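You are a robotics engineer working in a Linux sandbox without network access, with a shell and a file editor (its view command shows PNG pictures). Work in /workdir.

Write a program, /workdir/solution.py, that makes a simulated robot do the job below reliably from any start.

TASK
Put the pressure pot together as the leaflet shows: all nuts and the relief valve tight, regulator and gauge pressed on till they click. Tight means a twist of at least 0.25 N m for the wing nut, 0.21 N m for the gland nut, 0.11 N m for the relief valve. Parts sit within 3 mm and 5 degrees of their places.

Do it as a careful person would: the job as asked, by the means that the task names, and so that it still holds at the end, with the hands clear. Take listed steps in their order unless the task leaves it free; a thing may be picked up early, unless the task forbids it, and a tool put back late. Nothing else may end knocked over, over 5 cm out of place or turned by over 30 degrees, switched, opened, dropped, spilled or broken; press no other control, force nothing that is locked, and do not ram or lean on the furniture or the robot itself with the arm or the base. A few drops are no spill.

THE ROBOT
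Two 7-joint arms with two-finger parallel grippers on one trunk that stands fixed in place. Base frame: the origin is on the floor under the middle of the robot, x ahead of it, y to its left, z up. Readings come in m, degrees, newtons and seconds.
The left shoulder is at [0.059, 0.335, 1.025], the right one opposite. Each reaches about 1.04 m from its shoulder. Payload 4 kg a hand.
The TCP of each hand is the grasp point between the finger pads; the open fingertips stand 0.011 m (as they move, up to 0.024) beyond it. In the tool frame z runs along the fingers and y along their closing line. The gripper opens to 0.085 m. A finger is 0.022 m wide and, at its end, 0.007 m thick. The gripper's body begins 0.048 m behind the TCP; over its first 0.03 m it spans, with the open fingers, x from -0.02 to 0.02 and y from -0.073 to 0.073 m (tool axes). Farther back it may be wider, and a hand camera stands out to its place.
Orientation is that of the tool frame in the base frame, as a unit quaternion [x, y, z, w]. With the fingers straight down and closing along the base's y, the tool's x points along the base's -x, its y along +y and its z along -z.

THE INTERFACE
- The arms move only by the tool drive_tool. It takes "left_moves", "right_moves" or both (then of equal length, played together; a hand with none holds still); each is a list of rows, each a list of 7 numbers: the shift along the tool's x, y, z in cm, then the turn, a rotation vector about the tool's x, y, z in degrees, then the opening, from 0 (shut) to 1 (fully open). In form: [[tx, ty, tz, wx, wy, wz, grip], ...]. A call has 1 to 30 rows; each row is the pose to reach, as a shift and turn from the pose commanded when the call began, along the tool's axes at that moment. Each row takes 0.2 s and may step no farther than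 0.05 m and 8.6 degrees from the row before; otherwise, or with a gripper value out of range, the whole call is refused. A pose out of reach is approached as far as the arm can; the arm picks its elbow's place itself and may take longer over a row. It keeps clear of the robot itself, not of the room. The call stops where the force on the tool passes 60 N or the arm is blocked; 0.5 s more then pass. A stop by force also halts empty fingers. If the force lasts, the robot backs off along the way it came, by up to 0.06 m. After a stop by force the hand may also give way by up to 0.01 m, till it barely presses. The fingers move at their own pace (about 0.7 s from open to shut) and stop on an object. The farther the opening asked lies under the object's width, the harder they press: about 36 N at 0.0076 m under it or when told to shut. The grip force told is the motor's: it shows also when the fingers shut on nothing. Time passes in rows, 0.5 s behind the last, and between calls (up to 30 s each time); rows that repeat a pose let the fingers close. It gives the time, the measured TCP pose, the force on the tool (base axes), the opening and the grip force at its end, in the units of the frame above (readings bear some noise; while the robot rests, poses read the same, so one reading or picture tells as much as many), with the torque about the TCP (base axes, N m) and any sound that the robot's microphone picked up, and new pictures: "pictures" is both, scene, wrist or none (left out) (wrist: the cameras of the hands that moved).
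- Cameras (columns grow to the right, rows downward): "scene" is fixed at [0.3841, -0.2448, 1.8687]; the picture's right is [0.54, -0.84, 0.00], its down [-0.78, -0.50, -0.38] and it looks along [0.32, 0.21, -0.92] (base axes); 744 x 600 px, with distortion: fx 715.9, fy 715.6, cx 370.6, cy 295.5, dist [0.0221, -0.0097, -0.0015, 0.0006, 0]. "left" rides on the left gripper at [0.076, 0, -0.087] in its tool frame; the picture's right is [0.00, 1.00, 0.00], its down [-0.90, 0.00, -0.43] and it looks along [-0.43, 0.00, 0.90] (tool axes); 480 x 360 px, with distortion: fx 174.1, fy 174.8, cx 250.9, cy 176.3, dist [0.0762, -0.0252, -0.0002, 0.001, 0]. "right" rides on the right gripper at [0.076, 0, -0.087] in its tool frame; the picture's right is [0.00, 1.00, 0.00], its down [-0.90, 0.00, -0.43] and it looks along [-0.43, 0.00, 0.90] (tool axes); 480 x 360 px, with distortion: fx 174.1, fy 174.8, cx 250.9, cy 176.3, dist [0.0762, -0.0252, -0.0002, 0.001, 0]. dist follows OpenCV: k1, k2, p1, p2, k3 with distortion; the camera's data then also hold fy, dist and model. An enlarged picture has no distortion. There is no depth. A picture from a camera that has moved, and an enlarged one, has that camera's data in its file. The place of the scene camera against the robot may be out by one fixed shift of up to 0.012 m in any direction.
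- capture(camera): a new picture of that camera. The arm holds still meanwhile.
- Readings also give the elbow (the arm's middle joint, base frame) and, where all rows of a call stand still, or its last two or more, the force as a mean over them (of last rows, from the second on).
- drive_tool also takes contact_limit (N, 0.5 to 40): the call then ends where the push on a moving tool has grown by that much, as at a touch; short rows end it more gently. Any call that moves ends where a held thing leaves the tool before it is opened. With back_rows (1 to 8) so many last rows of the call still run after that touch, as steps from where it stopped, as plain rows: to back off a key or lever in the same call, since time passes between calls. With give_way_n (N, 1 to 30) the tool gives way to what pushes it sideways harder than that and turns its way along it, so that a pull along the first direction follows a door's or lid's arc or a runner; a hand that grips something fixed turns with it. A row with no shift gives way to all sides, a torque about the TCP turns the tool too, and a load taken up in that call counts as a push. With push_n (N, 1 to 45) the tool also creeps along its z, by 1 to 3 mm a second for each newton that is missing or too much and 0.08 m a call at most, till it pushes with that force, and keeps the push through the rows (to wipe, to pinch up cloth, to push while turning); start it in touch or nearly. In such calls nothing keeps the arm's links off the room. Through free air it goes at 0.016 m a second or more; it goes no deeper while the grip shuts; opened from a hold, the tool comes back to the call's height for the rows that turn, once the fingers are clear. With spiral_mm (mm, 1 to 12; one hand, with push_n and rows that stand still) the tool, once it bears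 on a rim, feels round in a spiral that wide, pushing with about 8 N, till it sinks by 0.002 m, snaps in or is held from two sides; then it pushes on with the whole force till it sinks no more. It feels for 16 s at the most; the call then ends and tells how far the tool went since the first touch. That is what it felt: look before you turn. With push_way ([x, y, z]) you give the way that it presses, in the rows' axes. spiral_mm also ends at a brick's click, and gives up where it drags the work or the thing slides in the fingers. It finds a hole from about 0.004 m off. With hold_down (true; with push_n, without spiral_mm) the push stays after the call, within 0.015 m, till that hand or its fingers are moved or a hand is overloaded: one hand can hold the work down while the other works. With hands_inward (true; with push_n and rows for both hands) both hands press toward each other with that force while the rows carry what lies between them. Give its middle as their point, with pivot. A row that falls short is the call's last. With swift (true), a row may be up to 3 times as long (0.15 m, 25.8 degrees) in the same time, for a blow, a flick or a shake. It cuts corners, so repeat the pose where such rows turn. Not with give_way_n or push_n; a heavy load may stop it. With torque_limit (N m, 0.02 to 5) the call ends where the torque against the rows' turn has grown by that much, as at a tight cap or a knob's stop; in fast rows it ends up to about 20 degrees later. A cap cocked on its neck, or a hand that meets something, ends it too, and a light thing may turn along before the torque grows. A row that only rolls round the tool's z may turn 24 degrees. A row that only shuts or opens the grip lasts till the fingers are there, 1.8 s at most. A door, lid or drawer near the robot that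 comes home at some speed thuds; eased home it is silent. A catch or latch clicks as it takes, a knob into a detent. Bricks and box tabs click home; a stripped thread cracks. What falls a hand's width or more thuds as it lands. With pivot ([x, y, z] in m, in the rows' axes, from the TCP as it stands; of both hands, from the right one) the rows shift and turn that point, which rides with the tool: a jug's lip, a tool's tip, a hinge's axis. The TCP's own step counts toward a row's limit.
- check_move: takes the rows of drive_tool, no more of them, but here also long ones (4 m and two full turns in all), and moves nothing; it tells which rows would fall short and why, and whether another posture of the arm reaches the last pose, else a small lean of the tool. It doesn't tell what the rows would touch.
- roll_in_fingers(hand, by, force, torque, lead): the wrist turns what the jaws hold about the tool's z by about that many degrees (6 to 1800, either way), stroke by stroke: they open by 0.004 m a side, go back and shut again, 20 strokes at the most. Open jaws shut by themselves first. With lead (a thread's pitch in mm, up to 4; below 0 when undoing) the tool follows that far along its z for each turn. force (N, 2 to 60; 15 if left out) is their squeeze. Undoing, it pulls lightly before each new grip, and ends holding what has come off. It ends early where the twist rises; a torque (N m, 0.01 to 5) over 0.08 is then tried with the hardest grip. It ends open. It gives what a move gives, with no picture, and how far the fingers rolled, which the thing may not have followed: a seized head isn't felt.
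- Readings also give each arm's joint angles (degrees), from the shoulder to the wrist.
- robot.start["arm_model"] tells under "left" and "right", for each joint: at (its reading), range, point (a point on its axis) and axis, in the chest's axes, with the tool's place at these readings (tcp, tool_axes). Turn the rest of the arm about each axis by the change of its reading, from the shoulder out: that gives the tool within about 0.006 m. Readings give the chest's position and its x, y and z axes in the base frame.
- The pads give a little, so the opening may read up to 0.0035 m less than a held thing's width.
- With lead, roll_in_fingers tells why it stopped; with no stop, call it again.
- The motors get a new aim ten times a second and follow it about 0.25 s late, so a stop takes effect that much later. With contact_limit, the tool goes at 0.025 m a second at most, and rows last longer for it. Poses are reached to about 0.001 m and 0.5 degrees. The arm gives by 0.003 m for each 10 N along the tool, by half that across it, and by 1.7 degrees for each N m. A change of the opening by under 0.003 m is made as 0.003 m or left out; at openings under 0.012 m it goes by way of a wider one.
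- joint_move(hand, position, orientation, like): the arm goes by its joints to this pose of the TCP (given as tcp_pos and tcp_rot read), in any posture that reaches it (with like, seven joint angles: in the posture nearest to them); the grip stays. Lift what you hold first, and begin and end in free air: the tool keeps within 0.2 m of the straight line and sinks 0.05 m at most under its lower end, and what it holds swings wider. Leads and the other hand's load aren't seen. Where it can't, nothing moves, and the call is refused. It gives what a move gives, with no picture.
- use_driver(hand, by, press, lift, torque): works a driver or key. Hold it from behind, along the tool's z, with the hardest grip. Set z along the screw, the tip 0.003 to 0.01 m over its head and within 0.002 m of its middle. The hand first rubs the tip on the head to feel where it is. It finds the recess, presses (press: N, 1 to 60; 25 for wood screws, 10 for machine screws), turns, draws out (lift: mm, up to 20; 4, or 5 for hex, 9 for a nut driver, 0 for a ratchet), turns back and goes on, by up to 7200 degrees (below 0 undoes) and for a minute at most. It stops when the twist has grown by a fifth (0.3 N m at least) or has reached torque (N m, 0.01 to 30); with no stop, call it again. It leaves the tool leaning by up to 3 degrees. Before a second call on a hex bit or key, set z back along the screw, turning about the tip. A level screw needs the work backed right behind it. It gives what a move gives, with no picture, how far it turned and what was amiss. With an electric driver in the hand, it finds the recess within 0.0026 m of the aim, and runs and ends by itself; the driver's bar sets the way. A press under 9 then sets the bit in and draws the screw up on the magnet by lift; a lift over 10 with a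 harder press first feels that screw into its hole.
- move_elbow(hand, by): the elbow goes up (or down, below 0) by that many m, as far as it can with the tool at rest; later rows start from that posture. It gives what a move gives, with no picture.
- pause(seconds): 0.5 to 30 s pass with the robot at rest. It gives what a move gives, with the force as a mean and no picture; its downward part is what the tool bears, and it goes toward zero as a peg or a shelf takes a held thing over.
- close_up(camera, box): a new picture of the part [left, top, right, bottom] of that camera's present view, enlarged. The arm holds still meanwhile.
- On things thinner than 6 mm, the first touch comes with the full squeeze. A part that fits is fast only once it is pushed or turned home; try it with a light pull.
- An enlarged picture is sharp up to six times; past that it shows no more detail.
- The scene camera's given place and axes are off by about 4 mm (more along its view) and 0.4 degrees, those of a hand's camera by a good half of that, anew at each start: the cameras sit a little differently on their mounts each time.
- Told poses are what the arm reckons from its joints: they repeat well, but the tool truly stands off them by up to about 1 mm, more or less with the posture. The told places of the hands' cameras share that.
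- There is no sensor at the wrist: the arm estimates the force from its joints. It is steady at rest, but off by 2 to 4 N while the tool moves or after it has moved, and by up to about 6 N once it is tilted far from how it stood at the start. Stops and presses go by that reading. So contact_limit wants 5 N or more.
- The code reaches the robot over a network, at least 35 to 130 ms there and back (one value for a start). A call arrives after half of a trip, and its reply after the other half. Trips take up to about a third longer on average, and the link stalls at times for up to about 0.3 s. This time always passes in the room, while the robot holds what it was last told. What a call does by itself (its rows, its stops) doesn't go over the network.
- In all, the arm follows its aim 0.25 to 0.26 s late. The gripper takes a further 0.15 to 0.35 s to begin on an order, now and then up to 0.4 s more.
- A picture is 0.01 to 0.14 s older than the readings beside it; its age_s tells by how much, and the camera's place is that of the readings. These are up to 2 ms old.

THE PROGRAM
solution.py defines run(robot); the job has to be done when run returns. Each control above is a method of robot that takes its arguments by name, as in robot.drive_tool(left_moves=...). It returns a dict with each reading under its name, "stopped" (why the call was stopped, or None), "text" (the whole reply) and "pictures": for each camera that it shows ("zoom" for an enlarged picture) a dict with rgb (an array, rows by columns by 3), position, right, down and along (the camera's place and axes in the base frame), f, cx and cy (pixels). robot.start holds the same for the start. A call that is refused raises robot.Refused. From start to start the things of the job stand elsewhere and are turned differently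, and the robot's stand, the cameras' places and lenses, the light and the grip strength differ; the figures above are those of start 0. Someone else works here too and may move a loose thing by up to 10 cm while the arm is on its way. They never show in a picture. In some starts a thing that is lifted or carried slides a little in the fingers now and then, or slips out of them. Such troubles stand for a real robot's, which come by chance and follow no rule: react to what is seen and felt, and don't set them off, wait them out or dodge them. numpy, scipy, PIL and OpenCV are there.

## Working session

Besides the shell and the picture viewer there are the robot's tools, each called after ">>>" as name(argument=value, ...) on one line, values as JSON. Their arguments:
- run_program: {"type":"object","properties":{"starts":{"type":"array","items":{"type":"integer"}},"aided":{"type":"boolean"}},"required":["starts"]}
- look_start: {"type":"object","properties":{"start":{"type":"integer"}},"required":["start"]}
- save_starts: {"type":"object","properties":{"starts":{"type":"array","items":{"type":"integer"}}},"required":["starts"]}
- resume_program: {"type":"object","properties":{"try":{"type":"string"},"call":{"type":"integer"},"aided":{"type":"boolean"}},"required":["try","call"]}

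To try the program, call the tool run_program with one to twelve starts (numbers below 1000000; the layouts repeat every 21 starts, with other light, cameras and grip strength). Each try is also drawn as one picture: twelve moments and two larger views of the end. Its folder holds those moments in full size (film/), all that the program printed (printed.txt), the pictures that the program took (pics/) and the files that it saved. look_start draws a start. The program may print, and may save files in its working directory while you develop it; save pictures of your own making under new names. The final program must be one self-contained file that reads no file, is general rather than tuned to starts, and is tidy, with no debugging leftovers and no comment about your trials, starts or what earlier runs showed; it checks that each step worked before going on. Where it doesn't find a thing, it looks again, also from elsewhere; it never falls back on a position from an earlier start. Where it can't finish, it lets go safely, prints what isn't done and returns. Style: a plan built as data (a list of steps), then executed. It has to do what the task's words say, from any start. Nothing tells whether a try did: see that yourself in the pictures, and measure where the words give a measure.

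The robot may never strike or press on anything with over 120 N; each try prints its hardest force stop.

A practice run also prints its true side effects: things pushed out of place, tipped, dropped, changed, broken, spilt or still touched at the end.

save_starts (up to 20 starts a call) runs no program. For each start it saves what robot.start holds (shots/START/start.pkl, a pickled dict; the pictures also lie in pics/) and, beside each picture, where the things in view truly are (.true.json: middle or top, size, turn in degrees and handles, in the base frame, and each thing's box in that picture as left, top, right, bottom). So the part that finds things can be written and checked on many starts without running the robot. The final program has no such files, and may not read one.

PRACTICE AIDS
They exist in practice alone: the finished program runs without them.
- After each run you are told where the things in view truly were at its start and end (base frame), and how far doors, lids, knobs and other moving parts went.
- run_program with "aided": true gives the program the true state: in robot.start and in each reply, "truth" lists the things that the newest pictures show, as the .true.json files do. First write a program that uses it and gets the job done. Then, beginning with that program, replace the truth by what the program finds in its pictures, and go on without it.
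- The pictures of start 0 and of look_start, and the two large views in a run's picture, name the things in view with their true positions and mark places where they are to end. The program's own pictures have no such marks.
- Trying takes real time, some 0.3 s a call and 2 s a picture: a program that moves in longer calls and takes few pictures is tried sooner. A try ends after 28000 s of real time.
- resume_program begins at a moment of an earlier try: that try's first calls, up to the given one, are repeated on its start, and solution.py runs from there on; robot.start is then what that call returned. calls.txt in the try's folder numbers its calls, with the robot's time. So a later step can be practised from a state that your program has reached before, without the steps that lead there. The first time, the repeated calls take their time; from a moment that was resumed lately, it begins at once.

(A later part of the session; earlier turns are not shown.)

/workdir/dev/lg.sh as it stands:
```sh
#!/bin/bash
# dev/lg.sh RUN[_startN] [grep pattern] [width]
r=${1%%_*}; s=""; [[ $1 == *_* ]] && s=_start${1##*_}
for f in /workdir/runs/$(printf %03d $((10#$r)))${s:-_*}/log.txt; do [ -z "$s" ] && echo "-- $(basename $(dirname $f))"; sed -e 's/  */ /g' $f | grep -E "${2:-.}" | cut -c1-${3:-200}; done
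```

>>> run_program(starts=[100,101,102,103,104,105,106,107,108,109,110,111], aided=true)

```text
start 100: the program ran to its end; ended at 1136 s after 653 calls; force stops 0; side effects: none; picture: runs/028_start100/film.png
truly, at the start (base frame, m): pressure pot middle [0.714, -0.023, 0.803], turned -95.0 degrees; pot liner middle [0.743, -0.218, 0.787], turned -87.0 degrees; lid gasket middle [0.758, -0.423, 0.754], turned -73.0 degrees; pot lid middle [0.799, 0.267, 0.757], turned -91.0 degrees; pick-up tube middle [0.57, 0.37, 0.824], turned -81.0 degrees; clamp washer middle [0.559, -0.184, 0.758], turned -96.0 degrees; clamp washer middle [0.552, -0.249, 0.758], turned -96.0 degrees; clamp washer middle [0.545, -0.314, 0.758], turned -96.0 degrees; wing nut middle [0.614, -0.19, 0.758], turned -96.0 degrees; wing nut middle [0.606, -0.255, 0.758], turned -96.0 degrees; wing nut middle [0.599, -0.32, 0.758], turned -96.0 degrees; gland nut middle [0.581, 0.308, 0.756], turned -81.0 degrees; relief valve middle [0.589, 0.257, 0.766], turned -81.0 degrees; air regulator middle [0.597, 0.209, 0.777], turned -81.0 degrees; air gauge middle [0.607, 0.143, 0.766], turned -81.0 degrees; nut board middle [0.58, -0.252, 0.748], turned -96.0 degrees
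truly, at the end (base frame, m): pressure pot middle [0.573, 0.015, 0.803], turned -116.0 degrees; pot liner middle [0.573, 0.016, 0.792], turned -112.0 degrees; lid gasket middle [0.572, 0.015, 0.842], turned -68.0 degrees; pot lid middle [0.574, 0.014, 0.861], turned -116.0 degrees; pick-up tube middle [0.573, 0.014, 0.832], turned -121.0 degrees; clamp washer middle [0.649, -0.021, 0.852], turned -104.0 degrees; clamp washer middle [0.567, 0.097, 0.853], turned -87.0 degrees; clamp washer middle [0.505, -0.032, 0.853], turned -79.0 degrees; wing nut middle [0.648, -0.021, 0.864], turned 175.0 degrees; wing nut middle [0.606, -0.255, 0.758], turned -96.0 degrees; wing nut middle [0.599, -0.32, 0.758], turned -96.0 degrees; gland nut middle [0.574, 0.014, 0.879], turned -7.0 degrees; relief valve middle [0.532, 0.034, 0.877], turned -31.0 degrees; air regulator middle [0.616, 0.043, 0.887], turned -123.0 degrees; air gauge middle [0.579, -0.031, 0.877], turned -116.0 degrees; fittings block middle [0.59, 0.252, 0.762], turned -81.0 degrees
trouble: the pot isn't where it was
trouble: the pot isn't where it was
trouble: the pot isn't where it was
trouble: can't find the pot
trouble: the lid isn't where it was

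start 101: the program ran to its end; ended at 1167 s after 679 calls; force stops 0; side effects: none; picture: runs/028_start101/film.png
truly, at the start (base frame, m): pressure pot middle [0.764, 0.017, 0.803], turned -93.0 degrees; pot liner middle [0.869, -0.199, 0.787], turned -75.0 degrees; lid gasket middle [0.748, -0.393, 0.754], turned -87.0 degrees; pot lid middle [0.764, 0.289, 0.757], turned -104.0 degrees; pick-up tube middle [0.584, 0.376, 0.824], turned -90.0 degrees; clamp washer middle [0.543, -0.2, 0.758], turned -83.0 degrees; clamp washer middle [0.551, -0.264, 0.758], turned -83.0 degrees; clamp washer middle [0.56, -0.329, 0.758], turned -83.0 degrees; wing nut middle [0.598, -0.193, 0.758], turned -83.0 degrees; wing nut middle [0.606, -0.257, 0.758], turned -83.0 degrees; wing nut middle [0.614, -0.322, 0.758], turned -83.0 degrees; gland nut middle [0.583, 0.313, 0.756], turned -90.0 degrees; relief valve middle [0.583, 0.261, 0.766], turned -90.0 degrees; air regulator middle [0.583, 0.213, 0.777], turned -90.0 degrees; air gauge middle [0.583, 0.146, 0.766], turned -90.0 degrees; fittings block middle [0.583, 0.256, 0.762], turned -90.0 degrees
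truly, at the end (base frame, m): pressure pot middle [0.567, -0.002, 0.803], turned -95.0 degrees; pot liner middle [0.567, -0.002, 0.792], turned -37.0 degrees; lid gasket middle [0.566, -0.003, 0.842], turned -47.0 degrees; pot lid middle [0.567, -0.003, 0.861], turned -94.0 degrees; pick-up tube middle [0.567, -0.003, 0.832], turned -125.0 degrees; clamp washer middle [0.65, -0.01, 0.852], turned -75.0 degrees; clamp washer middle [0.531, 0.072, 0.853], turned -60.0 degrees; clamp washer middle [0.52, -0.071, 0.853], turned -55.0 degrees; wing nut middle [0.65, -0.009, 0.864], turned -158.0 degrees; wing nut middle [0.606, -0.257, 0.758], turned -83.0 degrees; wing nut middle [0.614, -0.322, 0.758], turned -83.0 degrees; gland nut middle [0.567, -0.003, 0.879], turned 6.0 degrees; relief valve middle [0.522, 0.0, 0.877], turned -5.0 degrees; air regulator middle [0.583, 0.213, 0.777], turned -90.0 degrees; air gauge middle [0.588, -0.043, 0.877], turned -95.0 degrees; fittings block middle [0.583, 0.256, 0.762], turned -90.0 degrees
trouble: the regulator isn't where it was
trouble: the regulator isn't where it was
trouble: the regulator isn't where it was
trouble: can't find the regulator
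trouble: the regulator isn't where it was
trouble: can't find the regulator
FAILED

start 102: the program ran to its end; ended at 1148 s after 685 calls; force stops 0; side effects: none; picture: runs/028_start102/film.png
truly, at the start (base frame, m): pressure pot middle [0.68, -0.018, 0.803], turned -82.0 degrees; pot liner middle [0.755, -0.213, 0.787], turned -85.0 degrees; lid gasket middle [0.827, -0.379, 0.754], turned -85.0 degrees; pot lid middle [0.826, 0.257, 0.757], turned -85.0 degrees; pick-up tube middle [0.595, 0.432, 0.824], turned -75.0 degrees; clamp washer middle [0.558, -0.212, 0.758], turned -84.0 degrees; clamp washer middle [0.564, -0.277, 0.758], turned -84.0 degrees; clamp washer middle [0.571, -0.342, 0.758], turned -84.0 degrees; wing nut middle [0.612, -0.207, 0.758], turned -84.0 degrees; wing nut middle [0.619, -0.271, 0.758], turned -84.0 degrees; wing nut middle [0.626, -0.336, 0.758], turned -84.0 degrees; gland nut middle [0.611, 0.371, 0.756], turned -75.0 degrees; relief valve middle [0.625, 0.321, 0.766], turned -75.0 degrees; air regulator middle [0.637, 0.274, 0.777], turned -75.0 degrees; air gauge middle [0.655, 0.21, 0.766], turned -75.0 degrees; nut board middle [0.592, -0.274, 0.748], turned -84.0 degrees
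truly, at the end (base frame, m): pressure pot middle [0.575, -0.017, 0.803], turned -84.0 degrees; pot liner middle [0.574, -0.017, 0.792], turned -16.0 degrees; lid gasket middle [0.574, -0.017, 0.842], turned -110.0 degrees; pot lid middle [0.576, -0.018, 0.861], turned -84.0 degrees; pick-up tube middle [0.576, -0.018, 0.832], turned -112.0 degrees; clamp washer middle [0.658, -0.01, 0.852], turned -82.0 degrees; clamp washer middle [0.527, 0.05, 0.853], turned -41.0 degrees; clamp washer middle [0.541, -0.093, 0.853], turned -64.0 degrees; wing nut middle [0.657, -0.009, 0.864], turned -144.0 degrees; wing nut middle [0.619, -0.271, 0.758], turned -84.0 degrees; wing nut middle [0.626, -0.336, 0.758], turned -84.0 degrees; gland nut middle [0.576, -0.018, 0.879], turned 3.0 degrees; relief valve middle [0.53, -0.023, 0.877], turned 0.0 degrees; air regulator middle [0.637, 0.274, 0.777], turned -75.0 degrees; air gauge middle [0.604, -0.053, 0.877], turned -85.0 degrees; fittings block middle [0.626, 0.316, 0.762], turned -75.0 degrees
trouble: the regulator isn't where it was
trouble: the regulator isn't where it was
trouble: the regulator isn't where it was
trouble: can't find the regulator
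trouble: the regulator isn't where it was
trouble: can't find the regulator
FAILED

start 103: the program ran to its end; ended at 362 s after 212 calls; force stops 0; side effects: none; picture: runs/028_start103/film.png
truly, at the start (base frame, m): pressure pot middle [0.763, -0.016, 0.803], turned -101.0 degrees; pot liner middle [0.765, -0.219, 0.787], turned -87.0 degrees; lid gasket middle [0.806, -0.386, 0.754], turned -86.0 degrees; pot lid middle [0.757, 0.216, 0.757], turned -93.0 degrees; pick-up tube middle [0.604, 0.43, 0.824], turned -95.0 degrees; clamp washer middle [0.587, -0.193, 0.758], turned -88.0 degrees; clamp washer middle [0.59, -0.258, 0.758], turned -88.0 degrees; clamp washer middle [0.592, -0.323, 0.758], turned -88.0 degrees; wing nut middle [0.642, -0.191, 0.758], turned -88.0 degrees; wing nut middle [0.645, -0.256, 0.758], turned -88.0 degrees; wing nut middle [0.647, -0.321, 0.758], turned -88.0 degrees; gland nut middle [0.599, 0.367, 0.756], turned -95.0 degrees; relief valve middle [0.595, 0.315, 0.766], turned -95.0 degrees; air regulator middle [0.591, 0.267, 0.777], turned -95.0 degrees; air gauge middle [0.586, 0.201, 0.766], turned -95.0 degrees; fittings block middle [0.595, 0.31, 0.762], turned -95.0 degrees
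truly, at the end (base frame, m): pressure pot middle [0.584, 0.01, 0.803], turned -105.0 degrees; pot liner middle [0.583, 0.011, 0.792], turned -70.0 degrees; lid gasket middle [0.567, -0.005, 0.85], turned -126.0 degrees; pot lid middle [0.757, 0.216, 0.757], turned -93.0 degrees; pick-up tube middle [0.604, 0.43, 0.824], turned -95.0 degrees; clamp washer middle [0.587, -0.193, 0.758], turned -88.0 degrees; clamp washer middle [0.59, -0.258, 0.758], turned -88.0 degrees; clamp washer middle [0.592, -0.323, 0.758], turned -88.0 degrees; wing nut middle [0.642, -0.191, 0.758], turned -88.0 degrees; wing nut middle [0.645, -0.256, 0.758], turned -88.0 degrees; wing nut middle [0.647, -0.321, 0.758], turned -88.0 degrees; gland nut middle [0.599, 0.367, 0.756], turned -95.0 degrees; relief valve middle [0.595, 0.315, 0.766], turned -95.0 degrees; air regulator middle [0.591, 0.267, 0.777], turned -95.0 degrees; air gauge middle [0.586, 0.201, 0.766], turned -95.0 degrees; fittings block middle [0.595, 0.31, 0.762], turned -95.0 degrees
trouble: the liner isn't where it was
trouble: the gasket isn't where it was
trouble: can't find the gasket
trouble: the pot isn't where it was
trouble: can't find the pot
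trouble: the pot isn't where it was
trouble: can't find the pot
FAILED

start 104: the program ran to its end; ended at 470 s after 330 calls; force stops 0; side effects: none; picture: runs/028_start104/film.png
truly, at the start (base frame, m): pressure pot middle [0.695, -0.003, 0.803], turned -82.0 degrees; pot liner middle [0.818, -0.215, 0.787], turned -93.0 degrees; lid gasket middle [0.817, -0.414, 0.754], turned -78.0 degrees; pot lid middle [0.762, 0.263, 0.757], turned -79.0 degrees; pick-up tube middle [0.585, 0.429, 0.824], turned -88.0 degrees; clamp washer middle [0.551, -0.207, 0.758], turned -88.0 degrees; clamp washer middle [0.554, -0.272, 0.758], turned -88.0 degrees; clamp washer middle [0.556, -0.337, 0.758], turned -88.0 degrees; wing nut middle [0.606, -0.205, 0.758], turned -88.0 degrees; wing nut middle [0.609, -0.27, 0.758], turned -88.0 degrees; wing nut middle [0.611, -0.335, 0.758], turned -88.0 degrees; gland nut middle [0.587, 0.366, 0.756], turned -88.0 degrees; relief valve middle [0.589, 0.314, 0.766], turned -88.0 degrees; air regulator middle [0.59, 0.265, 0.777], turned -88.0 degrees; air gauge middle [0.592, 0.199, 0.766], turned -88.0 degrees; nut board middle [0.582, -0.271, 0.748], turned -88.0 degrees
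truly, at the end (base frame, m): pressure pot middle [0.555, 0.111, 0.803], turned -81.0 degrees; pot liner middle [0.553, 0.111, 0.792], turned -50.0 degrees; lid gasket middle [0.554, 0.11, 0.842], turned -100.0 degrees; pot lid middle [0.555, 0.112, 0.861], turned -81.0 degrees; pick-up tube middle [0.588, 0.442, 0.824], turned -89.0 degrees; clamp washer middle [0.606, 0.106, 0.852], turned -82.0 degrees; clamp washer middle [0.554, -0.272, 0.758], turned -88.0 degrees; clamp washer middle [0.556, -0.337, 0.758], turned -88.0 degrees; wing nut middle [0.606, -0.205, 0.758], turned -88.0 degrees; wing nut middle [0.609, -0.27, 0.758], turned -88.0 degrees; wing nut middle [0.611, -0.335, 0.758], turned -88.0 degrees; gland nut middle [0.588, 0.378, 0.756], turned -89.0 degrees; relief valve middle [0.589, 0.327, 0.766], turned -89.0 degrees; air regulator middle [0.589, 0.279, 0.777], turned -89.0 degrees; air gauge middle [0.59, 0.212, 0.766], turned -89.0 degrees; fittings block middle [0.589, 0.322, 0.762], turned -89.0 degrees
trouble: the hand was stopped on its way
trouble: can't find the washer
trouble: the washer isn't where it was
trouble: can't find the washer
trouble: the washer isn't where it was
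trouble: can't find the washer
FAILED

start 105: the program ran to its end; ended at 1235 s after 751 calls; force stops 0; side effects: none; picture: runs/028_start105/film.png
truly, at the start (base frame, m): pressure pot middle [0.706, -0.014, 0.803], turned -100.0 degrees; pot liner middle [0.755, -0.214, 0.787], turned -103.0 degrees; lid gasket middle [0.812, -0.411, 0.754], turned -69.0 degrees; pot lid middle [0.787, 0.264, 0.757], turned -114.0 degrees; pick-up tube middle [0.569, 0.38, 0.824], turned -90.0 degrees; clamp washer middle [0.554, -0.224, 0.758], turned -83.0 degrees; clamp washer middle [0.561, -0.289, 0.758], turned -83.0 degrees; clamp washer middle [0.568, -0.354, 0.758], turned -83.0 degrees; wing nut middle [0.608, -0.218, 0.758], turned -83.0 degrees; wing nut middle [0.616, -0.283, 0.758], turned -83.0 degrees; wing nut middle [0.623, -0.347, 0.758], turned -83.0 degrees; gland nut middle [0.569, 0.317, 0.756], turned -90.0 degrees; relief valve middle [0.569, 0.265, 0.766], turned -90.0 degrees; air regulator middle [0.568, 0.217, 0.777], turned -90.0 degrees; air gauge middle [0.568, 0.15, 0.766], turned -90.0 degrees; fittings block middle [0.569, 0.26, 0.762], turned -90.0 degrees
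truly, at the end (base frame, m): pressure pot middle [0.58, -0.001, 0.803], turned -103.0 degrees; pot liner middle [0.581, -0.002, 0.792], turned -26.0 degrees; lid gasket middle [0.579, -0.002, 0.842], turned 23.0 degrees; pot lid middle [0.581, -0.001, 0.862], turned -102.0 degrees; pick-up tube middle [0.58, -0.001, 0.833], turned -118.0 degrees; clamp washer middle [0.662, -0.019, 0.851], turned -70.0 degrees; clamp washer middle [0.556, 0.078, 0.853], turned -48.0 degrees; clamp washer middle [0.524, -0.062, 0.853], turned -48.0 degrees; wing nut middle [0.661, -0.019, 0.863], turned -172.0 degrees; wing nut middle [0.616, -0.283, 0.758], turned -83.0 degrees; wing nut middle [0.623, -0.347, 0.758], turned -83.0 degrees; gland nut middle [0.581, -0.001, 0.879], turned -3.0 degrees; relief valve middle [0.536, 0.009, 0.877], turned -13.0 degrees; air regulator middle [0.568, 0.217, 0.777], turned -90.0 degrees; air gauge middle [0.596, -0.043, 0.877], turned -103.0 degrees; fittings block middle [0.569, 0.26, 0.762], turned -90.0 degrees
trouble: the regulator isn't where it was
trouble: the regulator isn't where it was
trouble: the regulator isn't where it was
trouble: can't find the regulator
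trouble: the regulator isn't where it was
trouble: can't find the regulator
FAILED

start 106: the program ran to its end; ended at 1289 s after 702 calls; force stops 0; side effects: none; picture: runs/028_start106/film.png
truly, at the start (base frame, m): pressure pot middle [0.672, -0.01, 0.803], turned -75.0 degrees; pot liner middle [0.815, -0.222, 0.787], turned -91.0 degrees; lid gasket middle [0.789, -0.395, 0.754], turned -97.0 degrees; pot lid middle [0.779, 0.258, 0.757], turned -88.0 degrees; pick-up tube middle [0.626, 0.429, 0.824], turned -94.0 degrees; clamp washer middle [0.557, -0.217, 0.758], turned -80.0 degrees; clamp washer middle [0.569, -0.281, 0.758], turned -80.0 degrees; clamp washer middle [0.581, -0.345, 0.758], turned -80.0 degrees; wing nut middle [0.612, -0.207, 0.758], turned -80.0 degrees; wing nut middle [0.623, -0.271, 0.758], turned -80.0 degrees; wing nut middle [0.635, -0.335, 0.758], turned -80.0 degrees; gland nut middle [0.622, 0.366, 0.756], turned -94.0 degrees; relief valve middle [0.618, 0.314, 0.766], turned -94.0 degrees; air regulator middle [0.615, 0.266, 0.777], turned -94.0 degrees; air gauge middle [0.611, 0.199, 0.766], turned -94.0 degrees; nut board middle [0.597, -0.276, 0.748], turned -80.0 degrees
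truly, at the end (base frame, m): pressure pot middle [0.573, 0.005, 0.803], turned -96.0 degrees; pot liner middle [0.572, 0.005, 0.792], turned -65.0 degrees; lid gasket middle [0.572, 0.005, 0.842], turned -42.0 degrees; pot lid middle [0.574, 0.004, 0.862], turned -96.0 degrees; pick-up tube middle [0.574, 0.004, 0.833], turned -144.0 degrees; clamp washer middle [0.656, -0.004, 0.851], turned -87.0 degrees; clamp washer middle [0.539, 0.081, 0.854], turned -50.0 degrees; clamp washer middle [0.524, -0.062, 0.854], turned -65.0 degrees; wing nut middle [0.656, -0.004, 0.863], turned 161.0 degrees; wing nut middle [0.623, -0.271, 0.758], turned -80.0 degrees; wing nut middle [0.635, -0.335, 0.758], turned -80.0 degrees; gland nut middle [0.575, 0.004, 0.879], turned -101.0 degrees; relief valve middle [0.529, 0.009, 0.878], turned -85.0 degrees; air regulator middle [0.615, 0.266, 0.777], turned -94.0 degrees; air gauge middle [0.611, 0.199, 0.766], turned -94.0 degrees; fittings block middle [0.618, 0.309, 0.762], turned -94.0 degrees
trouble: the valve doesn't come tight
trouble: the valve is on its place, but not fast
trouble: the valve is on its place, but not fast
trouble: the valve is on its place, but not fast
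trouble: the valve is on its place, but not fast
trouble: the valve is on its place, but not fast
FAILED

start 107: the program ran to its end; ended at 1361 s after 846 calls; force stops 0; side effects: none; picture: runs/028_start107/film.png
truly, at the start (base frame, m): pressure pot middle [0.684, -0.013, 0.803], turned -80.0 degrees; pot liner middle [0.776, -0.209, 0.787], turned -93.0 degrees; lid gasket middle [0.811, -0.389, 0.754], turned -100.0 degrees; pot lid middle [0.774, 0.227, 0.757], turned -79.0 degrees; pick-up tube middle [0.598, 0.385, 0.824], turned -104.0 degrees; clamp washer middle [0.555, -0.216, 0.758], turned -98.0 degrees; clamp washer middle [0.546, -0.281, 0.758], turned -98.0 degrees; clamp washer middle [0.537, -0.345, 0.758], turned -98.0 degrees; wing nut middle [0.609, -0.224, 0.758], turned -98.0 degrees; wing nut middle [0.6, -0.288, 0.758], turned -98.0 degrees; wing nut middle [0.591, -0.353, 0.758], turned -98.0 degrees; gland nut middle [0.583, 0.324, 0.756], turned -104.0 degrees; relief valve middle [0.571, 0.274, 0.766], turned -104.0 degrees; air regulator middle [0.559, 0.226, 0.777], turned -104.0 degrees; air gauge middle [0.543, 0.162, 0.766], turned -104.0 degrees; nut board middle [0.574, -0.285, 0.748], turned -98.0 degrees
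truly, at the end (base frame, m): pressure pot middle [0.572, -0.019, 0.803], turned -95.0 degrees; pot liner middle [0.573, -0.018, 0.792], turned -159.0 degrees; lid gasket middle [0.571, -0.019, 0.842], turned -17.0 degrees; pot lid middle [0.573, -0.019, 0.861], turned -95.0 degrees; pick-up tube middle [0.572, -0.019, 0.832], turned -107.0 degrees; clamp washer middle [0.655, -0.027, 0.852], turned -95.0 degrees; clamp washer middle [0.537, 0.056, 0.853], turned -75.0 degrees; clamp washer middle [0.525, -0.087, 0.853], turned -84.0 degrees; wing nut middle [0.655, -0.026, 0.864], turned -163.0 degrees; wing nut middle [0.6, -0.288, 0.758], turned -98.0 degrees; wing nut middle [0.591, -0.353, 0.758], turned -98.0 degrees; gland nut middle [0.573, -0.019, 0.879], turned -130.0 degrees; relief valve middle [0.527, -0.016, 0.877], turned -93.0 degrees; air regulator middle [0.559, 0.226, 0.777], turned -104.0 degrees; air gauge middle [0.594, -0.059, 0.877], turned -95.0 degrees; fittings block middle [0.569, 0.269, 0.762], turned -104.0 degrees
trouble: the liner can't be made out in the fingers
trouble: the tube doesn't go on
trouble: the tube doesn't go on
trouble: the regulator isn't where it was
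trouble: the regulator isn't where it was
trouble: the regulator isn't where it was
trouble: can't find the regulator
trouble: the regulator isn't where it was
trouble: can't find the regulator
FAILED

start 108: the program ran to its end; ended at 715 s after 408 calls; force stops 0; side effects: none; picture: runs/028_start108/film.png
truly, at the start (base frame, m): pressure pot middle [0.68, 0.002, 0.803], turned -86.0 degrees; pot liner middle [0.784, -0.181, 0.787], turned -91.0 degrees; lid gasket middle [0.773, -0.396, 0.754], turned -89.0 degrees; pot lid middle [0.773, 0.281, 0.757], turned -106.0 degrees; pick-up tube middle [0.587, 0.424, 0.824], turned -93.0 degrees; clamp washer middle [0.581, -0.189, 0.758], turned -85.0 degrees; clamp washer middle [0.587, -0.254, 0.758], turned -85.0 degrees; clamp washer middle [0.592, -0.319, 0.758], turned -85.0 degrees; wing nut middle [0.636, -0.185, 0.758], turned -85.0 degrees; wing nut middle [0.642, -0.249, 0.758], turned -85.0 degrees; wing nut middle [0.647, -0.314, 0.758], turned -85.0 degrees; gland nut middle [0.584, 0.361, 0.756], turned -93.0 degrees; relief valve middle [0.581, 0.309, 0.766], turned -93.0 degrees; air regulator middle [0.579, 0.261, 0.777], turned -93.0 degrees; air gauge middle [0.575, 0.194, 0.766], turned -93.0 degrees; nut board middle [0.615, -0.252, 0.748], turned -85.0 degrees
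truly, at the end (base frame, m): pressure pot middle [0.602, 0.047, 0.803], turned -137.0 degrees; pot liner middle [0.602, 0.047, 0.792], turned -138.0 degrees; lid gasket middle [0.601, 0.048, 0.842], turned -121.0 degrees; pot lid middle [0.603, 0.047, 0.862], turned -137.0 degrees; pick-up tube middle [0.587, 0.424, 0.824], turned -93.0 degrees; clamp washer middle [0.659, -0.014, 0.851], turned -121.0 degrees; clamp washer middle [0.625, 0.126, 0.854], turned -120.0 degrees; clamp washer middle [0.521, 0.028, 0.854], turned -101.0 degrees; wing nut middle [0.659, -0.013, 0.863], turned 115.0 degrees; wing nut middle [0.642, -0.249, 0.758], turned -85.0 degrees; wing nut middle [0.647, -0.314, 0.758], turned -85.0 degrees; gland nut middle [0.584, 0.361, 0.756], turned -93.0 degrees; relief valve middle [0.581, 0.309, 0.766], turned -93.0 degrees; air regulator middle [0.579, 0.261, 0.777], turned -93.0 degrees; air gauge middle [0.575, 0.194, 0.766], turned -93.0 degrees; fittings block middle [0.581, 0.304, 0.762], turned -93.0 degrees
trouble: the closed pot isn't where it was
trouble: the closed pot isn't where it was
trouble: the wing nut is on its place, but not fast
trouble: the wing nut is on its place, but not fast
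trouble: the wing nut is on its place, but not fast
trouble: the wing nut is on its place, but not fast
FAILED

start 109: the program ran to its end; ended at 1135 s after 706 calls; force stops 0; side effects: none; picture: runs/028_start109/film.png
truly, at the start (base frame, m): pressure pot middle [0.679, -0.015, 0.803], turned -84.0 degrees; pot liner middle [0.783, -0.222, 0.787], turned -90.0 degrees; lid gasket middle [0.793, -0.406, 0.754], turned -92.0 degrees; pot lid middle [0.768, 0.297, 0.757], turned -83.0 degrees; pick-up tube middle [0.542, 0.419, 0.824], turned -81.0 degrees; clamp washer middle [0.587, -0.198, 0.758], turned -91.0 degrees; clamp washer middle [0.586, -0.263, 0.758], turned -91.0 degrees; clamp washer middle [0.586, -0.328, 0.758], turned -91.0 degrees; wing nut middle [0.642, -0.198, 0.758], turned -91.0 degrees; wing nut middle [0.641, -0.263, 0.758], turned -91.0 degrees; wing nut middle [0.641, -0.328, 0.758], turned -91.0 degrees; gland nut middle [0.552, 0.357, 0.756], turned -81.0 degrees; relief valve middle [0.56, 0.306, 0.766], turned -81.0 degrees; air regulator middle [0.567, 0.258, 0.777], turned -81.0 degrees; air gauge middle [0.577, 0.192, 0.766], turned -81.0 degrees; fittings block middle [0.56, 0.301, 0.762], turned -81.0 degrees
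truly, at the end (base frame, m): pressure pot middle [0.573, -0.007, 0.803], turned -96.0 degrees; pot liner middle [0.572, -0.007, 0.792], turned -140.0 degrees; lid gasket middle [0.572, -0.007, 0.842], turned -22.0 degrees; pot lid middle [0.573, -0.007, 0.862], turned -96.0 degrees; pick-up tube middle [0.573, -0.007, 0.833], turned -132.0 degrees; clamp washer middle [0.656, -0.016, 0.851], turned -81.0 degrees; clamp washer middle [0.539, 0.069, 0.853], turned -79.0 degrees; clamp washer middle [0.524, -0.074, 0.853], turned -81.0 degrees; wing nut middle [0.655, -0.015, 0.863], turned -173.0 degrees; wing nut middle [0.641, -0.263, 0.758], turned -90.0 degrees; wing nut middle [0.641, -0.328, 0.758], turned -90.0 degrees; gland nut middle [0.574, -0.007, 0.879], turned -2.0 degrees; relief valve middle [0.528, -0.003, 0.877], turned -12.0 degrees; air regulator middle [0.567, 0.258, 0.777], turned -81.0 degrees; air gauge middle [0.594, -0.047, 0.877], turned -96.0 degrees; fittings block middle [0.56, 0.301, 0.762], turned -81.0 degrees
trouble: the regulator isn't where it was
trouble: the regulator isn't where it was
trouble: the regulator isn't where it was
trouble: can't find the regulator
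trouble: the regulator isn't where it was
trouble: can't find the regulator
FAILED

start 110: the program ran to its end; ended at 628 s after 361 calls; force stops 0; side effects: none; picture: runs/028_start110/film.png
truly, at the start (base frame, m): pressure pot middle [0.672, -0.011, 0.803], turned -89.0 degrees; pot liner middle [0.763, -0.197, 0.787], turned -95.0 degrees; lid gasket middle [0.779, -0.389, 0.754], turned -94.0 degrees; pot lid middle [0.826, 0.274, 0.757], turned -88.0 degrees; pick-up tube middle [0.637, 0.436, 0.824], turned -98.0 degrees; clamp washer middle [0.58, -0.198, 0.758], turned -94.0 degrees; clamp washer middle [0.576, -0.263, 0.758], turned -94.0 degrees; clamp washer middle [0.571, -0.328, 0.758], turned -94.0 degrees; wing nut middle [0.635, -0.202, 0.758], turned -94.0 degrees; wing nut middle [0.631, -0.267, 0.758], turned -94.0 degrees; wing nut middle [0.626, -0.332, 0.758], turned -94.0 degrees; gland nut middle [0.628, 0.373, 0.756], turned -98.0 degrees; relief valve middle [0.621, 0.322, 0.766], turned -98.0 degrees; air regulator middle [0.614, 0.274, 0.777], turned -98.0 degrees; air gauge middle [0.604, 0.208, 0.766], turned -98.0 degrees; fittings block middle [0.62, 0.317, 0.762], turned -98.0 degrees
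truly, at the end (base frame, m): pressure pot middle [0.588, 0.034, 0.803], turned -122.0 degrees; pot liner middle [0.588, 0.034, 0.792], turned -36.0 degrees; lid gasket middle [0.589, 0.035, 0.842], turned -111.0 degrees; pot lid middle [0.589, 0.034, 0.862], turned -122.0 degrees; pick-up tube middle [0.637, 0.436, 0.824], turned -98.0 degrees; clamp washer middle [0.659, -0.009, 0.851], turned -108.0 degrees; clamp washer middle [0.591, 0.117, 0.853], turned -94.0 degrees; clamp washer middle [0.515, -0.005, 0.853], turned -98.0 degrees; wing nut middle [0.659, -0.01, 0.863], turned 153.0 degrees; wing nut middle [0.631, -0.267, 0.758], turned -94.0 degrees; wing nut middle [0.626, -0.332, 0.758], turned -94.0 degrees; gland nut middle [0.628, 0.373, 0.756], turned -98.0 degrees; relief valve middle [0.621, 0.322, 0.766], turned -98.0 degrees; air regulator middle [0.614, 0.274, 0.777], turned -98.0 degrees; air gauge middle [0.604, 0.208, 0.766], turned -98.0 degrees; fittings block middle [0.62, 0.317, 0.762], turned -98.0 degrees
trouble: the closed pot isn't where it was
trouble: can't find the closed pot
trouble: the wing nut is on its place, but not fast
trouble: the wing nut is on its place, but not fast
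trouble: the wing nut is on its place, but not fast
trouble: the wing nut is on its place, but not fast
FAILED

start 111: the program ran to its end; ended at 1359 s after 888 calls; force stops 0; side effects: none; picture: runs/028_start111/film.png
truly, at the start (base frame, m): pressure pot middle [0.692, -0.007, 0.803], turned -92.0 degrees; pot liner middle [0.755, -0.208, 0.787], turned -79.0 degrees; lid gasket middle [0.768, -0.389, 0.754], turned -99.0 degrees; pot lid middle [0.775, 0.247, 0.757], turned -69.0 degrees; pick-up tube middle [0.564, 0.419, 0.824], turned -82.0 degrees; clamp washer middle [0.527, -0.22, 0.758], turned -84.0 degrees; clamp washer middle [0.534, -0.284, 0.758], turned -84.0 degrees; clamp washer middle [0.54, -0.349, 0.758], turned -84.0 degrees; wing nut middle [0.582, -0.214, 0.758], turned -84.0 degrees; wing nut middle [0.588, -0.279, 0.758], turned -84.0 degrees; wing nut middle [0.595, -0.344, 0.758], turned -84.0 degrees; gland nut middle [0.573, 0.357, 0.756], turned -82.0 degrees; relief valve middle [0.58, 0.305, 0.766], turned -82.0 degrees; air regulator middle [0.587, 0.257, 0.777], turned -82.0 degrees; air gauge middle [0.597, 0.191, 0.766], turned -82.0 degrees; nut board middle [0.561, -0.282, 0.748], turned -84.0 degrees
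truly, at the end (base frame, m): pressure pot middle [0.577, -0.005, 0.803], turned -94.0 degrees; pot liner middle [0.577, -0.006, 0.792], turned -53.0 degrees; lid gasket middle [0.576, -0.005, 0.842], turned -41.0 degrees; pot lid middle [0.578, -0.005, 0.862], turned -94.0 degrees; pick-up tube middle [0.577, -0.005, 0.833], turned -131.0 degrees; clamp washer middle [0.66, -0.01, 0.851], turned -76.0 degrees; clamp washer middle [0.541, 0.07, 0.853], turned -41.0 degrees; clamp washer middle [0.53, -0.073, 0.853], turned -57.0 degrees; wing nut middle [0.66, -0.011, 0.863], turned 12.0 degrees; wing nut middle [0.588, -0.279, 0.758], turned -84.0 degrees; wing nut middle [0.595, -0.344, 0.758], turned -84.0 degrees; gland nut middle [0.578, -0.005, 0.879], turned -2.0 degrees; relief valve middle [0.532, -0.001, 0.877], turned -11.0 degrees; air regulator middle [0.587, 0.257, 0.777], turned -82.0 degrees; air gauge middle [0.599, -0.044, 0.877], turned -94.0 degrees; fittings block middle [0.581, 0.3, 0.762], turned -82.0 degrees
trouble: the liner isn't where it was
trouble: the wing nut doesn't go on
trouble: the wing nut doesn't go on
trouble: the wing nut doesn't go on
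trouble: the hand was stopped on its way
trouble: the regulator isn't where it was
trouble: the regulator isn't where it was
trouble: the regulator isn't where it was
trouble: can't find the regulator
trouble: the regulator isn't where it was
trouble: can't find the regulator
FAILED
```

```bash
cd /workdir; for s in 100 101 107; do echo == $s; dev/lg.sh 28_$s "^(!!|>| fit| assign reg| scan)" 130 | sed -n '/pick regulator/,$p' | head -9; done; echo; dev/lg.sh 28_104 . 200 | grep -B7 -m1 "stopped on its way"
```

```text
== 100
> pick regulator regulator 
 scan 0.83
 fit129 sight regulator (598.1 202.6 747.2) yaw 9.9 tilt 0.0 q0.73 d-0.0+1.3-2.4 TRUE-0.1-0.0+0.8 y-1 t0
 scan 0.78
 fit130 sight regulator (598.4 202.2 748.0) yaw 9.9 tilt 0.0 q0.78 d-0.1-0.4+0.8 TRUE-0.4+0.4-0.0 y-1 t0
 fit131 settle regulator (598.2 202.6 747.1) yaw 10.1 tilt 0.0 q0.71 d-0.2+0.4-0.9 TRUE-0.2-0.1+0.9 y-1 t0
 fit132 settle regulator (598.4 202.2 748.0) yaw 10.1 tilt 0.0 q0.78 d+0.2-0.4+0.0 TRUE-0.4+0.4-0.0 y-1 t0
 fit133 check_load regulator (597.9 202.1 748.0) yaw 10.1 tilt 0.1 q0.85 d-0.1-0.1-0.0 TRUE+0.1+0.5-0.0 y-1 t0
> press_on left regulator
== 101
> pick regulator regulator 
 scan 0.80
 fit123 sight regulator (583.2 205.5 747.3) yaw 16.8 tilt 0.0 q0.77 d+0.1-1.2+2.2 TRUE-0.2+1.0+0.7 y-17 t0
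 scan 0.80
 fit124 sight regulator (582.8 205.6 747.0) yaw 36.0 tilt 0.0 q0.78 d+0.0+0.1-0.4 TRUE+0.2+0.9+1.0 y-36 t0
 scan 0.82
 fit125 sight regulator (582.5 205.3 747.5) yaw 57.2 tilt 0.0 q0.75 d+0.2-0.3+0.5 TRUE+0.5+1.2+0.5 y-57 t0
!! trouble: the regulator isn't where it was
> recover 
== 107
> pick regulator regulator 
 scan 0.79
 fit157 sight regulator (557.1 220.0 747.4) yaw 21.2 tilt 0.0 q0.75 d+0.0+0.9-1.3 TRUE+0.3-0.3+0.6 y-35 t0
 scan 0.82
 fit158 sight regulator (556.8 219.9 747.6) yaw 43.2 tilt 0.0 q0.77 d+0.1-0.1+0.2 TRUE+0.6-0.2+0.4 y-57 t0
 scan 0.89
 fit159 sight regulator (556.6 219.9 747.7) yaw 20.4 tilt 0.0 q0.78 d+0.2+0.0+0.0 TRUE+0.8-0.2+0.3 y-34 t0
!! trouble: the regulator isn't where it was
> recover 

 #173 t276 r n1 (551.1 -207.6 778.9) yaw-164.9 ln0.2 F 0 1 0 Mz 0.07 gap21.2/19 q93,-4 
 tries 0.81 0.81 0.81
 fit47 check_load washer (551.0 -207.8 756.0) yaw -0.0 tilt 0.0 q0.81 d-0.0-0.2+0.0 TRUE-0.0-0.2-0.0 y+0 t1
 #176 t278 r n2 (551.4 -207.5 794.0) yaw-164.9 ln0.3 F -0 0 -1 Mz -0.27 gap21.2/18 q93,-4 
> line_up right washer
 #177 t280 r n7 (551.1 -207.4 926.0) yaw-164.9 ln0.3 F 1 1 -0 Mz -0.38 gap21.2/19 q84,-3 
 #178 t282 r n9 (635.4 -16.0 925.3) yaw-156.8 ln0.0 F 1 -1 0 Mz -0.26 gap14.8/0 q41,-8 stopped in row 9 (right hand): the held thing left the tool; the commanded pose is now the measured one
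!! trouble: the hand was stopped on its way
```

```bash
cd /workdir; python3 - <<'E'
import cv2,numpy as np
fs=['100/fit129','101/fit123','101/fit124','107/fit157']
ims=[cv2.resize(cv2.imread('runs/028_start%s_0.jpg'%f),(400,300)) for f in fs]
cv2.imwrite('/tmp/a.png',np.hstack(ims))
E
dev/lg.sh 28_104 "^(!!|>| fit| assign)" 150 | sed -n '/stopped on its way/,$p' | head -24; dev/lg.sh 28_104 . 150 | grep -A3 -m1 "pick washer"| head -0; dev/lg.sh 28_104 "calibrate closed" 150
```

```text
!! trouble: the hand was stopped on its way
> recover 
> search 
 assign washer | next []
 assign washer | next ['0.82 (553 -272)']
 assign washer | next ['0.81 (587 312)']
 assign washer | next ['0.83 (557 -338)']
!! trouble: can't find the washer
> recover 
> pick washer washer 
> draw_pot washer
 fit48 sight closed pot (576.2 -17.6 740.3) yaw 8.2 tilt 0.0 q0.90 d+0.2-0.1+0.3 TRUE-0.2-0.4-0.3 y-0 t0
 fit49 sight closed pot (576.2 -17.7 740.0) yaw 8.2 tilt 0.0 q0.90 d-0.0-0.0+0.0 TRUE-0.2-0.3+0.0 y-0 t0
 fit50 sight closed pot (576.0 -17.5 740.3) yaw 8.2 tilt 0.0 q0.91 d+1.4+0.1+0.3 TRUE+0.0-0.5-0.3 y-0 t0
 fit51 sight closed pot (575.9 -17.5 740.0) yaw 8.2 tilt 0.0 q0.90 d-0.0-0.0+0.0 TRUE+0.1-0.5+0.0 y-0 t0
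 fit52 sight closed pot (555.0 112.2 740.3) yaw 9.0 tilt 0.0 q0.89 d-0.0+0.9+0.3 TRUE+0.0-1.2-0.3 y-0 t0
 fit53 sight closed pot (555.0 112.2 740.0) yaw 9.0 tilt 0.0 q0.88 d-0.0-0.0+0.0 TRUE+0.0-1.2+0.0 y-0 t0
 fit54 sight washer (632.4 -22.0 740.1) yaw -0.0 tilt 0.0 q0.04 d-0.4+0.1+0.1 TRUE-26.4+128.0+109.9 y+0 t0
!! trouble: the washer isn't where it was
> recover 
> search 
 assign washer | next []
 assign washer | next ['0.83 (553 -273)']
 assign washer | next ['0.72 (556 -337)']
 fit39 calibrate closed pot (575.7 -17.9 740.0) yaw 8.1 tilt 0.0 q0.82 d+0.1+0.1+0.0 TRUE+0.3-0.1+0.0 y-0 t0
 fit42 calibrate closed pot (576.0 -17.5 740.0) yaw 8.2 tilt 0.0 q0.88 d-0.1-0.1+0.0 TRUE+0.0-0.5+0.0 y-0 t0
```

View /tmp/a.png

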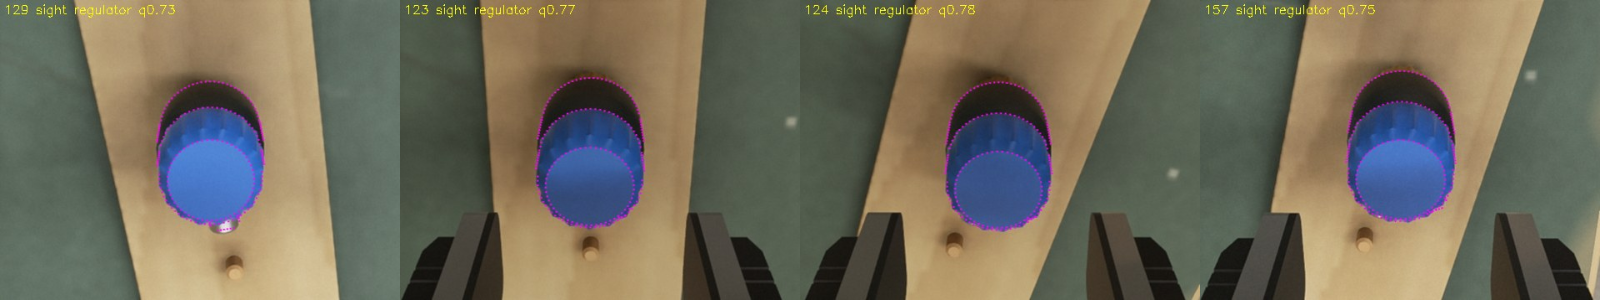

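```bash
cd /workdir; echo ==103; dev/lg.sh 28_103 . 135 | sed -n '/line_up [a-z]* gasket/,/^!!/p' | head -24; echo ==107; dev/lg.sh 28_107 . 135 | grep -B7 -m1 "can't be made"; echo ==103l;  dev/lg.sh 28_103 . 135 | grep -B3 -A4 -m1 "liner isn't"; echo ==100;  dev/lg.sh 28_100 "^(!!|>| fit| assign| scan)" 135 | grep -B3 -m1 "pot isn't"; dev/lg.sh 28_100 "^(!!|>| fit| assign| scan)" 135 | grep -B2 -A3 -m1 "lid isn't"
```

```text
==103
> line_up right gasket
 #106 t181 r n7 (743.7 -351.4 910.7) yaw-120.2 ln0.2 F -0 1 -3 Mz -0.19 gap10.5/12 q28,53 
 #107 t185 r n18 (516.7 45.0 911.0) yaw-147.1 ln0.2 F -2 -0 0 Mz -0.10 gap9.2/9 q64,-22 
 #108 t186 r n1 (516.9 44.9 893.2) yaw-147.0 ln0.2 F 0 2 1 Mz -0.02 gap9.2/9 q66,-22 
 tries 0.28 0.65 0.24 0.46 0.21 0.30 0.65 0.29 0.49 0.17 0.28 0.66 0.26 0.41 0.19 0.23
 fit27 check_load gasket (555.6 -15.6 863.1) yaw -26.9 tilt 0.9 q0.66 d+0.3-1.0-6.4 TRUE-0.6+1.6-3.1 y-0 t3
 fit28 sight_seat pot (576.1 -1.6 740.1) yaw -12.0 tilt 0.0 q0.94 d-0.4-1.0+0.1 TRUE-0.1+1.6-0.1 y-0 t0
 #112 t189 r n2 (535.2 57.6 884.7) yaw-148.0 ln1.3 F -6 -2 0 Mz -0.34 gap11.1/14 q58,-22 
 #114 t191 r n1 (537.3 57.8 875.7) yaw-147.0 ln1.1 F -6 -4 2 Mz -0.35 gap11.9/16 q58,-21 
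 #116 t193 r n1 con=7 (537.8 59.2 873.8) yaw-147.0 ln1.0 F -4 -5 2 Mz -0.31 gap11.9/16 q58,-21 
 #117 t195 r n1 (536.8 58.8 873.5) yaw-147.5 ln1.5 F -0 2 -2 Mz 0.02 gap18.1/0 q58,-21 
> inspect right gasket gasket
 #118 t196 r n2 (538.9 62.2 935.4) yaw-146.5 ln0.4 F -0 2 -2 Mz 0.03 gap18.1/0 q52,-19 
 tries 0.14 0.13 0.14 0.14
 fit29 inspect gasket (575.8 -2.2 839.5) yaw -26.9 tilt 0.4 q0.14 d-0.3-0.6-0.6 TRUE-7.8-2.8+2.5 y-0 t4
!! trouble: the gasket isn't where it was
==107
 #72 t131 r n2 (723.9 -238.5 863.7) yaw119.8 ln0.3 F 1 1 -2 Mz -0.16 gap2.9/26 q43,-64 
> line_up right liner
 #73 t133 r n7 (723.4 -238.3 990.4) yaw119.8 ln0.3 F -0 1 -1 Mz 0.00 gap2.9/27 q20,-66 
 #74 t136 r n13 (577.4 -81.7 991.0) yaw-154.2 ln0.3 F 2 0 0 Mz 0.15 gap2.9/27 q61,-2 
 #75 t137 r n1 (577.6 -81.4 979.9) yaw-154.2 ln0.3 F 0 0 7 Mz 0.19 gap2.9/27 q62,-2 
 tries 0.22 0.27 0.23 0.36 0.19 0.24 0.30 0.26 0.37 0.23 0.22 0.35 0.29 0.39 0.18 0.17
 fit18 check_load liner (539.5 -34.3 862.9) yaw 86.5 tilt 8.4 q0.39 d-12.6-5.7-7.8 TRUE+14.5+1.3-9.9 y-0 t5
!! trouble: the liner can't be made out in the fingers
==103l
 #64 t127 r n13 (714.4 -251.0 882.2) yaw120.1 ln0.4 F -2 1 1 Mz -0.03 gap27.3/0 q44,-70 
 scan 0.14
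 fit13 sight liner (764.5 -236.1 740.9) yaw -0.0 tilt 0.0 q0.13 d-1.1-0.6+2.2 TRUE+97.5+35.1-0.9 y+0 t0
!! trouble: the liner isn't where it was
> recover 
> search 
 #67 t131 r n13 (635.3 -221.3 1009.5) yaw179.9 ln25.5 F -1 -0 -1 Mz -0.21 gap85.3/0 q89,-30 
 assign liner 0.85 TRUE+0.7+0.7+0.4 y+0 t0 | next []
==100
> calibrate left
 scan 0.49
 fit10 sight pot (574.5 -0.4 741.6) yaw -7.5 tilt 0.0 q0.41 d-1.4+0.7+1.6 TRUE-3.5+2.4-1.6 y-1 t0
!! trouble: the pot isn't where it was
 scan 0.55
 fit34 sight lid (798.2 265.5 746.0) yaw -3.8 tilt 0.0 q0.29 d+2.2+1.5-1.1 TRUE+0.8+1.5-6.0 y+3 t0
!! trouble: the lid isn't where it was
> recover 
> search 
 assign lid 0.86 TRUE-0.4+0.6-1.2 y+0 t0 | next []
```

```bash
cd /workdir; echo ==108; dev/lg.sh 28_108 . 120 | sed -n '/screw_on [a-z]* wing/,/^!!/p' | grep -E "^ #" | cut -d' ' -f2,5-7,10- | sed -e 's/ ln[0-9.]*//; s/ q[0-9,-]*//' | tail -42 | head -38
```

```text
==108
#326 n23 (658.3 -7.4 F 1 0 1 Mz -0.18 gap45.5/0 
#327 n1 (658.5 -7.2 F 2 -0 1 Mz -0.13 gap16.7/40 
#328 n23 tor=0.38 (659.2 yaw123.8 F 1 -1 1 Mz 0.02 gap16.7/40 
#329 n1 (659.1 -7.7 F 1 -1 1 Mz 0.00 gap45.5/0 
#330 n23 (658.1 -8.1 F 1 -0 2 Mz 0.13 gap45.5/0 
#331 n1 (658.6 -7.8 F 4 2 1 Mz 0.09 gap16.7/41 
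#332 n23 tor=0.38 (658.8 yaw124.1 F 1 -0 2 Mz -0.05 gap16.7/41 
#333 n1 (658.8 -7.4 F 0 -1 2 Mz -0.09 gap45.5/0 
#334 n23 (658.0 -7.9 F 0 -1 2 Mz 0.06 gap45.5/0 
#335 n1 (658.3 -7.5 F 2 1 2 Mz 0.02 gap16.7/41 
#336 n23 tor=0.38 (658.8 yaw179.7 F 0 0 2 Mz -0.07 gap16.7/41 STOP-torque row 18 
#337 n1 (658.9 -7.6 F 2 0 2 Mz 0.27 gap16.7/41 
#338 n1 (658.9 -7.7 F 0 -1 2 Mz 0.42 gap16.7/41 
#339 n1 (658.8 -7.7 F 1 0 0 Mz 0.46 gap16.7/41 
#340 n1 (658.8 -7.9 F 0 1 2 Mz 0.46 gap16.7/41 
#341 n1 (658.9 -8.0 F 5 -0 2 Mz 0.48 gap16.7/40 
#342 n1 (658.8 -9.4 F 1 -2 2 Mz 0.41 gap17.2/40 
#343 n1 (659.0 -9.6 F -5 -5 1 Mz 0.39 gap17.2/41 
#344 n1 (659.5 -10.6 F -2 -5 2 Mz 0.44 gap17.2/41 
#345 n1 (659.1 -11.1 F 0 -6 2 Mz 0.53 gap17.2/41 
#346 n1 (659.0 -11.5 F -2 -6 2 Mz 0.61 gap17.2/42 
#347 n1 (659.0 -11.5 F 1 -6 2 Mz 0.62 gap17.2/41 
#348 n2 tor=0.38 (658.4 yaw129.1 F -0 3 0 Mz 0.15 gap16.7/41 STOP-torque row 2 
#349 n1 (658.7 -11.0 F 2 1 2 Mz 0.45 gap16.7/41 
#350 n1 (658.7 -13.7 F -2 0 2 Mz 0.41 gap16.7/41 
#351 n1 (658.7 -14.8 F -3 -1 3 Mz 0.48 gap17.2/41 
#352 n1 (659.0 -15.5 F -3 -7 1 Mz 0.56 gap17.2/41 
#353 n1 (659.1 -14.9 F -2 -1 1 Mz 0.45 gap17.2/41 
#354 n1 (658.6 -15.4 F -3 -2 3 Mz 0.44 gap17.2/40 
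#355 n1 (659.1 -14.9 F -3 -3 2 Mz 0.33 gap17.2/41 
#356 n1 (658.3 -15.2 F -4 -3 2 Mz 0.38 gap17.2/41 
#357 n1 (658.2 -15.1 F -5 -2 2 Mz 0.34 gap17.2/41 
#358 n1 (657.9 -15.2 F -5 -5 4 Mz 0.52 gap17.2/41 
#359 n1 (658.6 -14.0 F -4 -2 2 Mz 0.40 gap17.2/41 
#360 n1 (658.6 -14.1 F 0 0 0 Mz -0.03 gap46.0/0 
#361 n23 (657.9 -11.9 F 2 -2 0 Mz 0.08 gap46.0/0 
#362 n1 (657.9 -12.0 F 1 -2 3 Mz 0.62 gap17.6/40 
#363 n1 (657.8 -12.1 F -2 -4 3 Mz 0.61 gap18.0/41 
```

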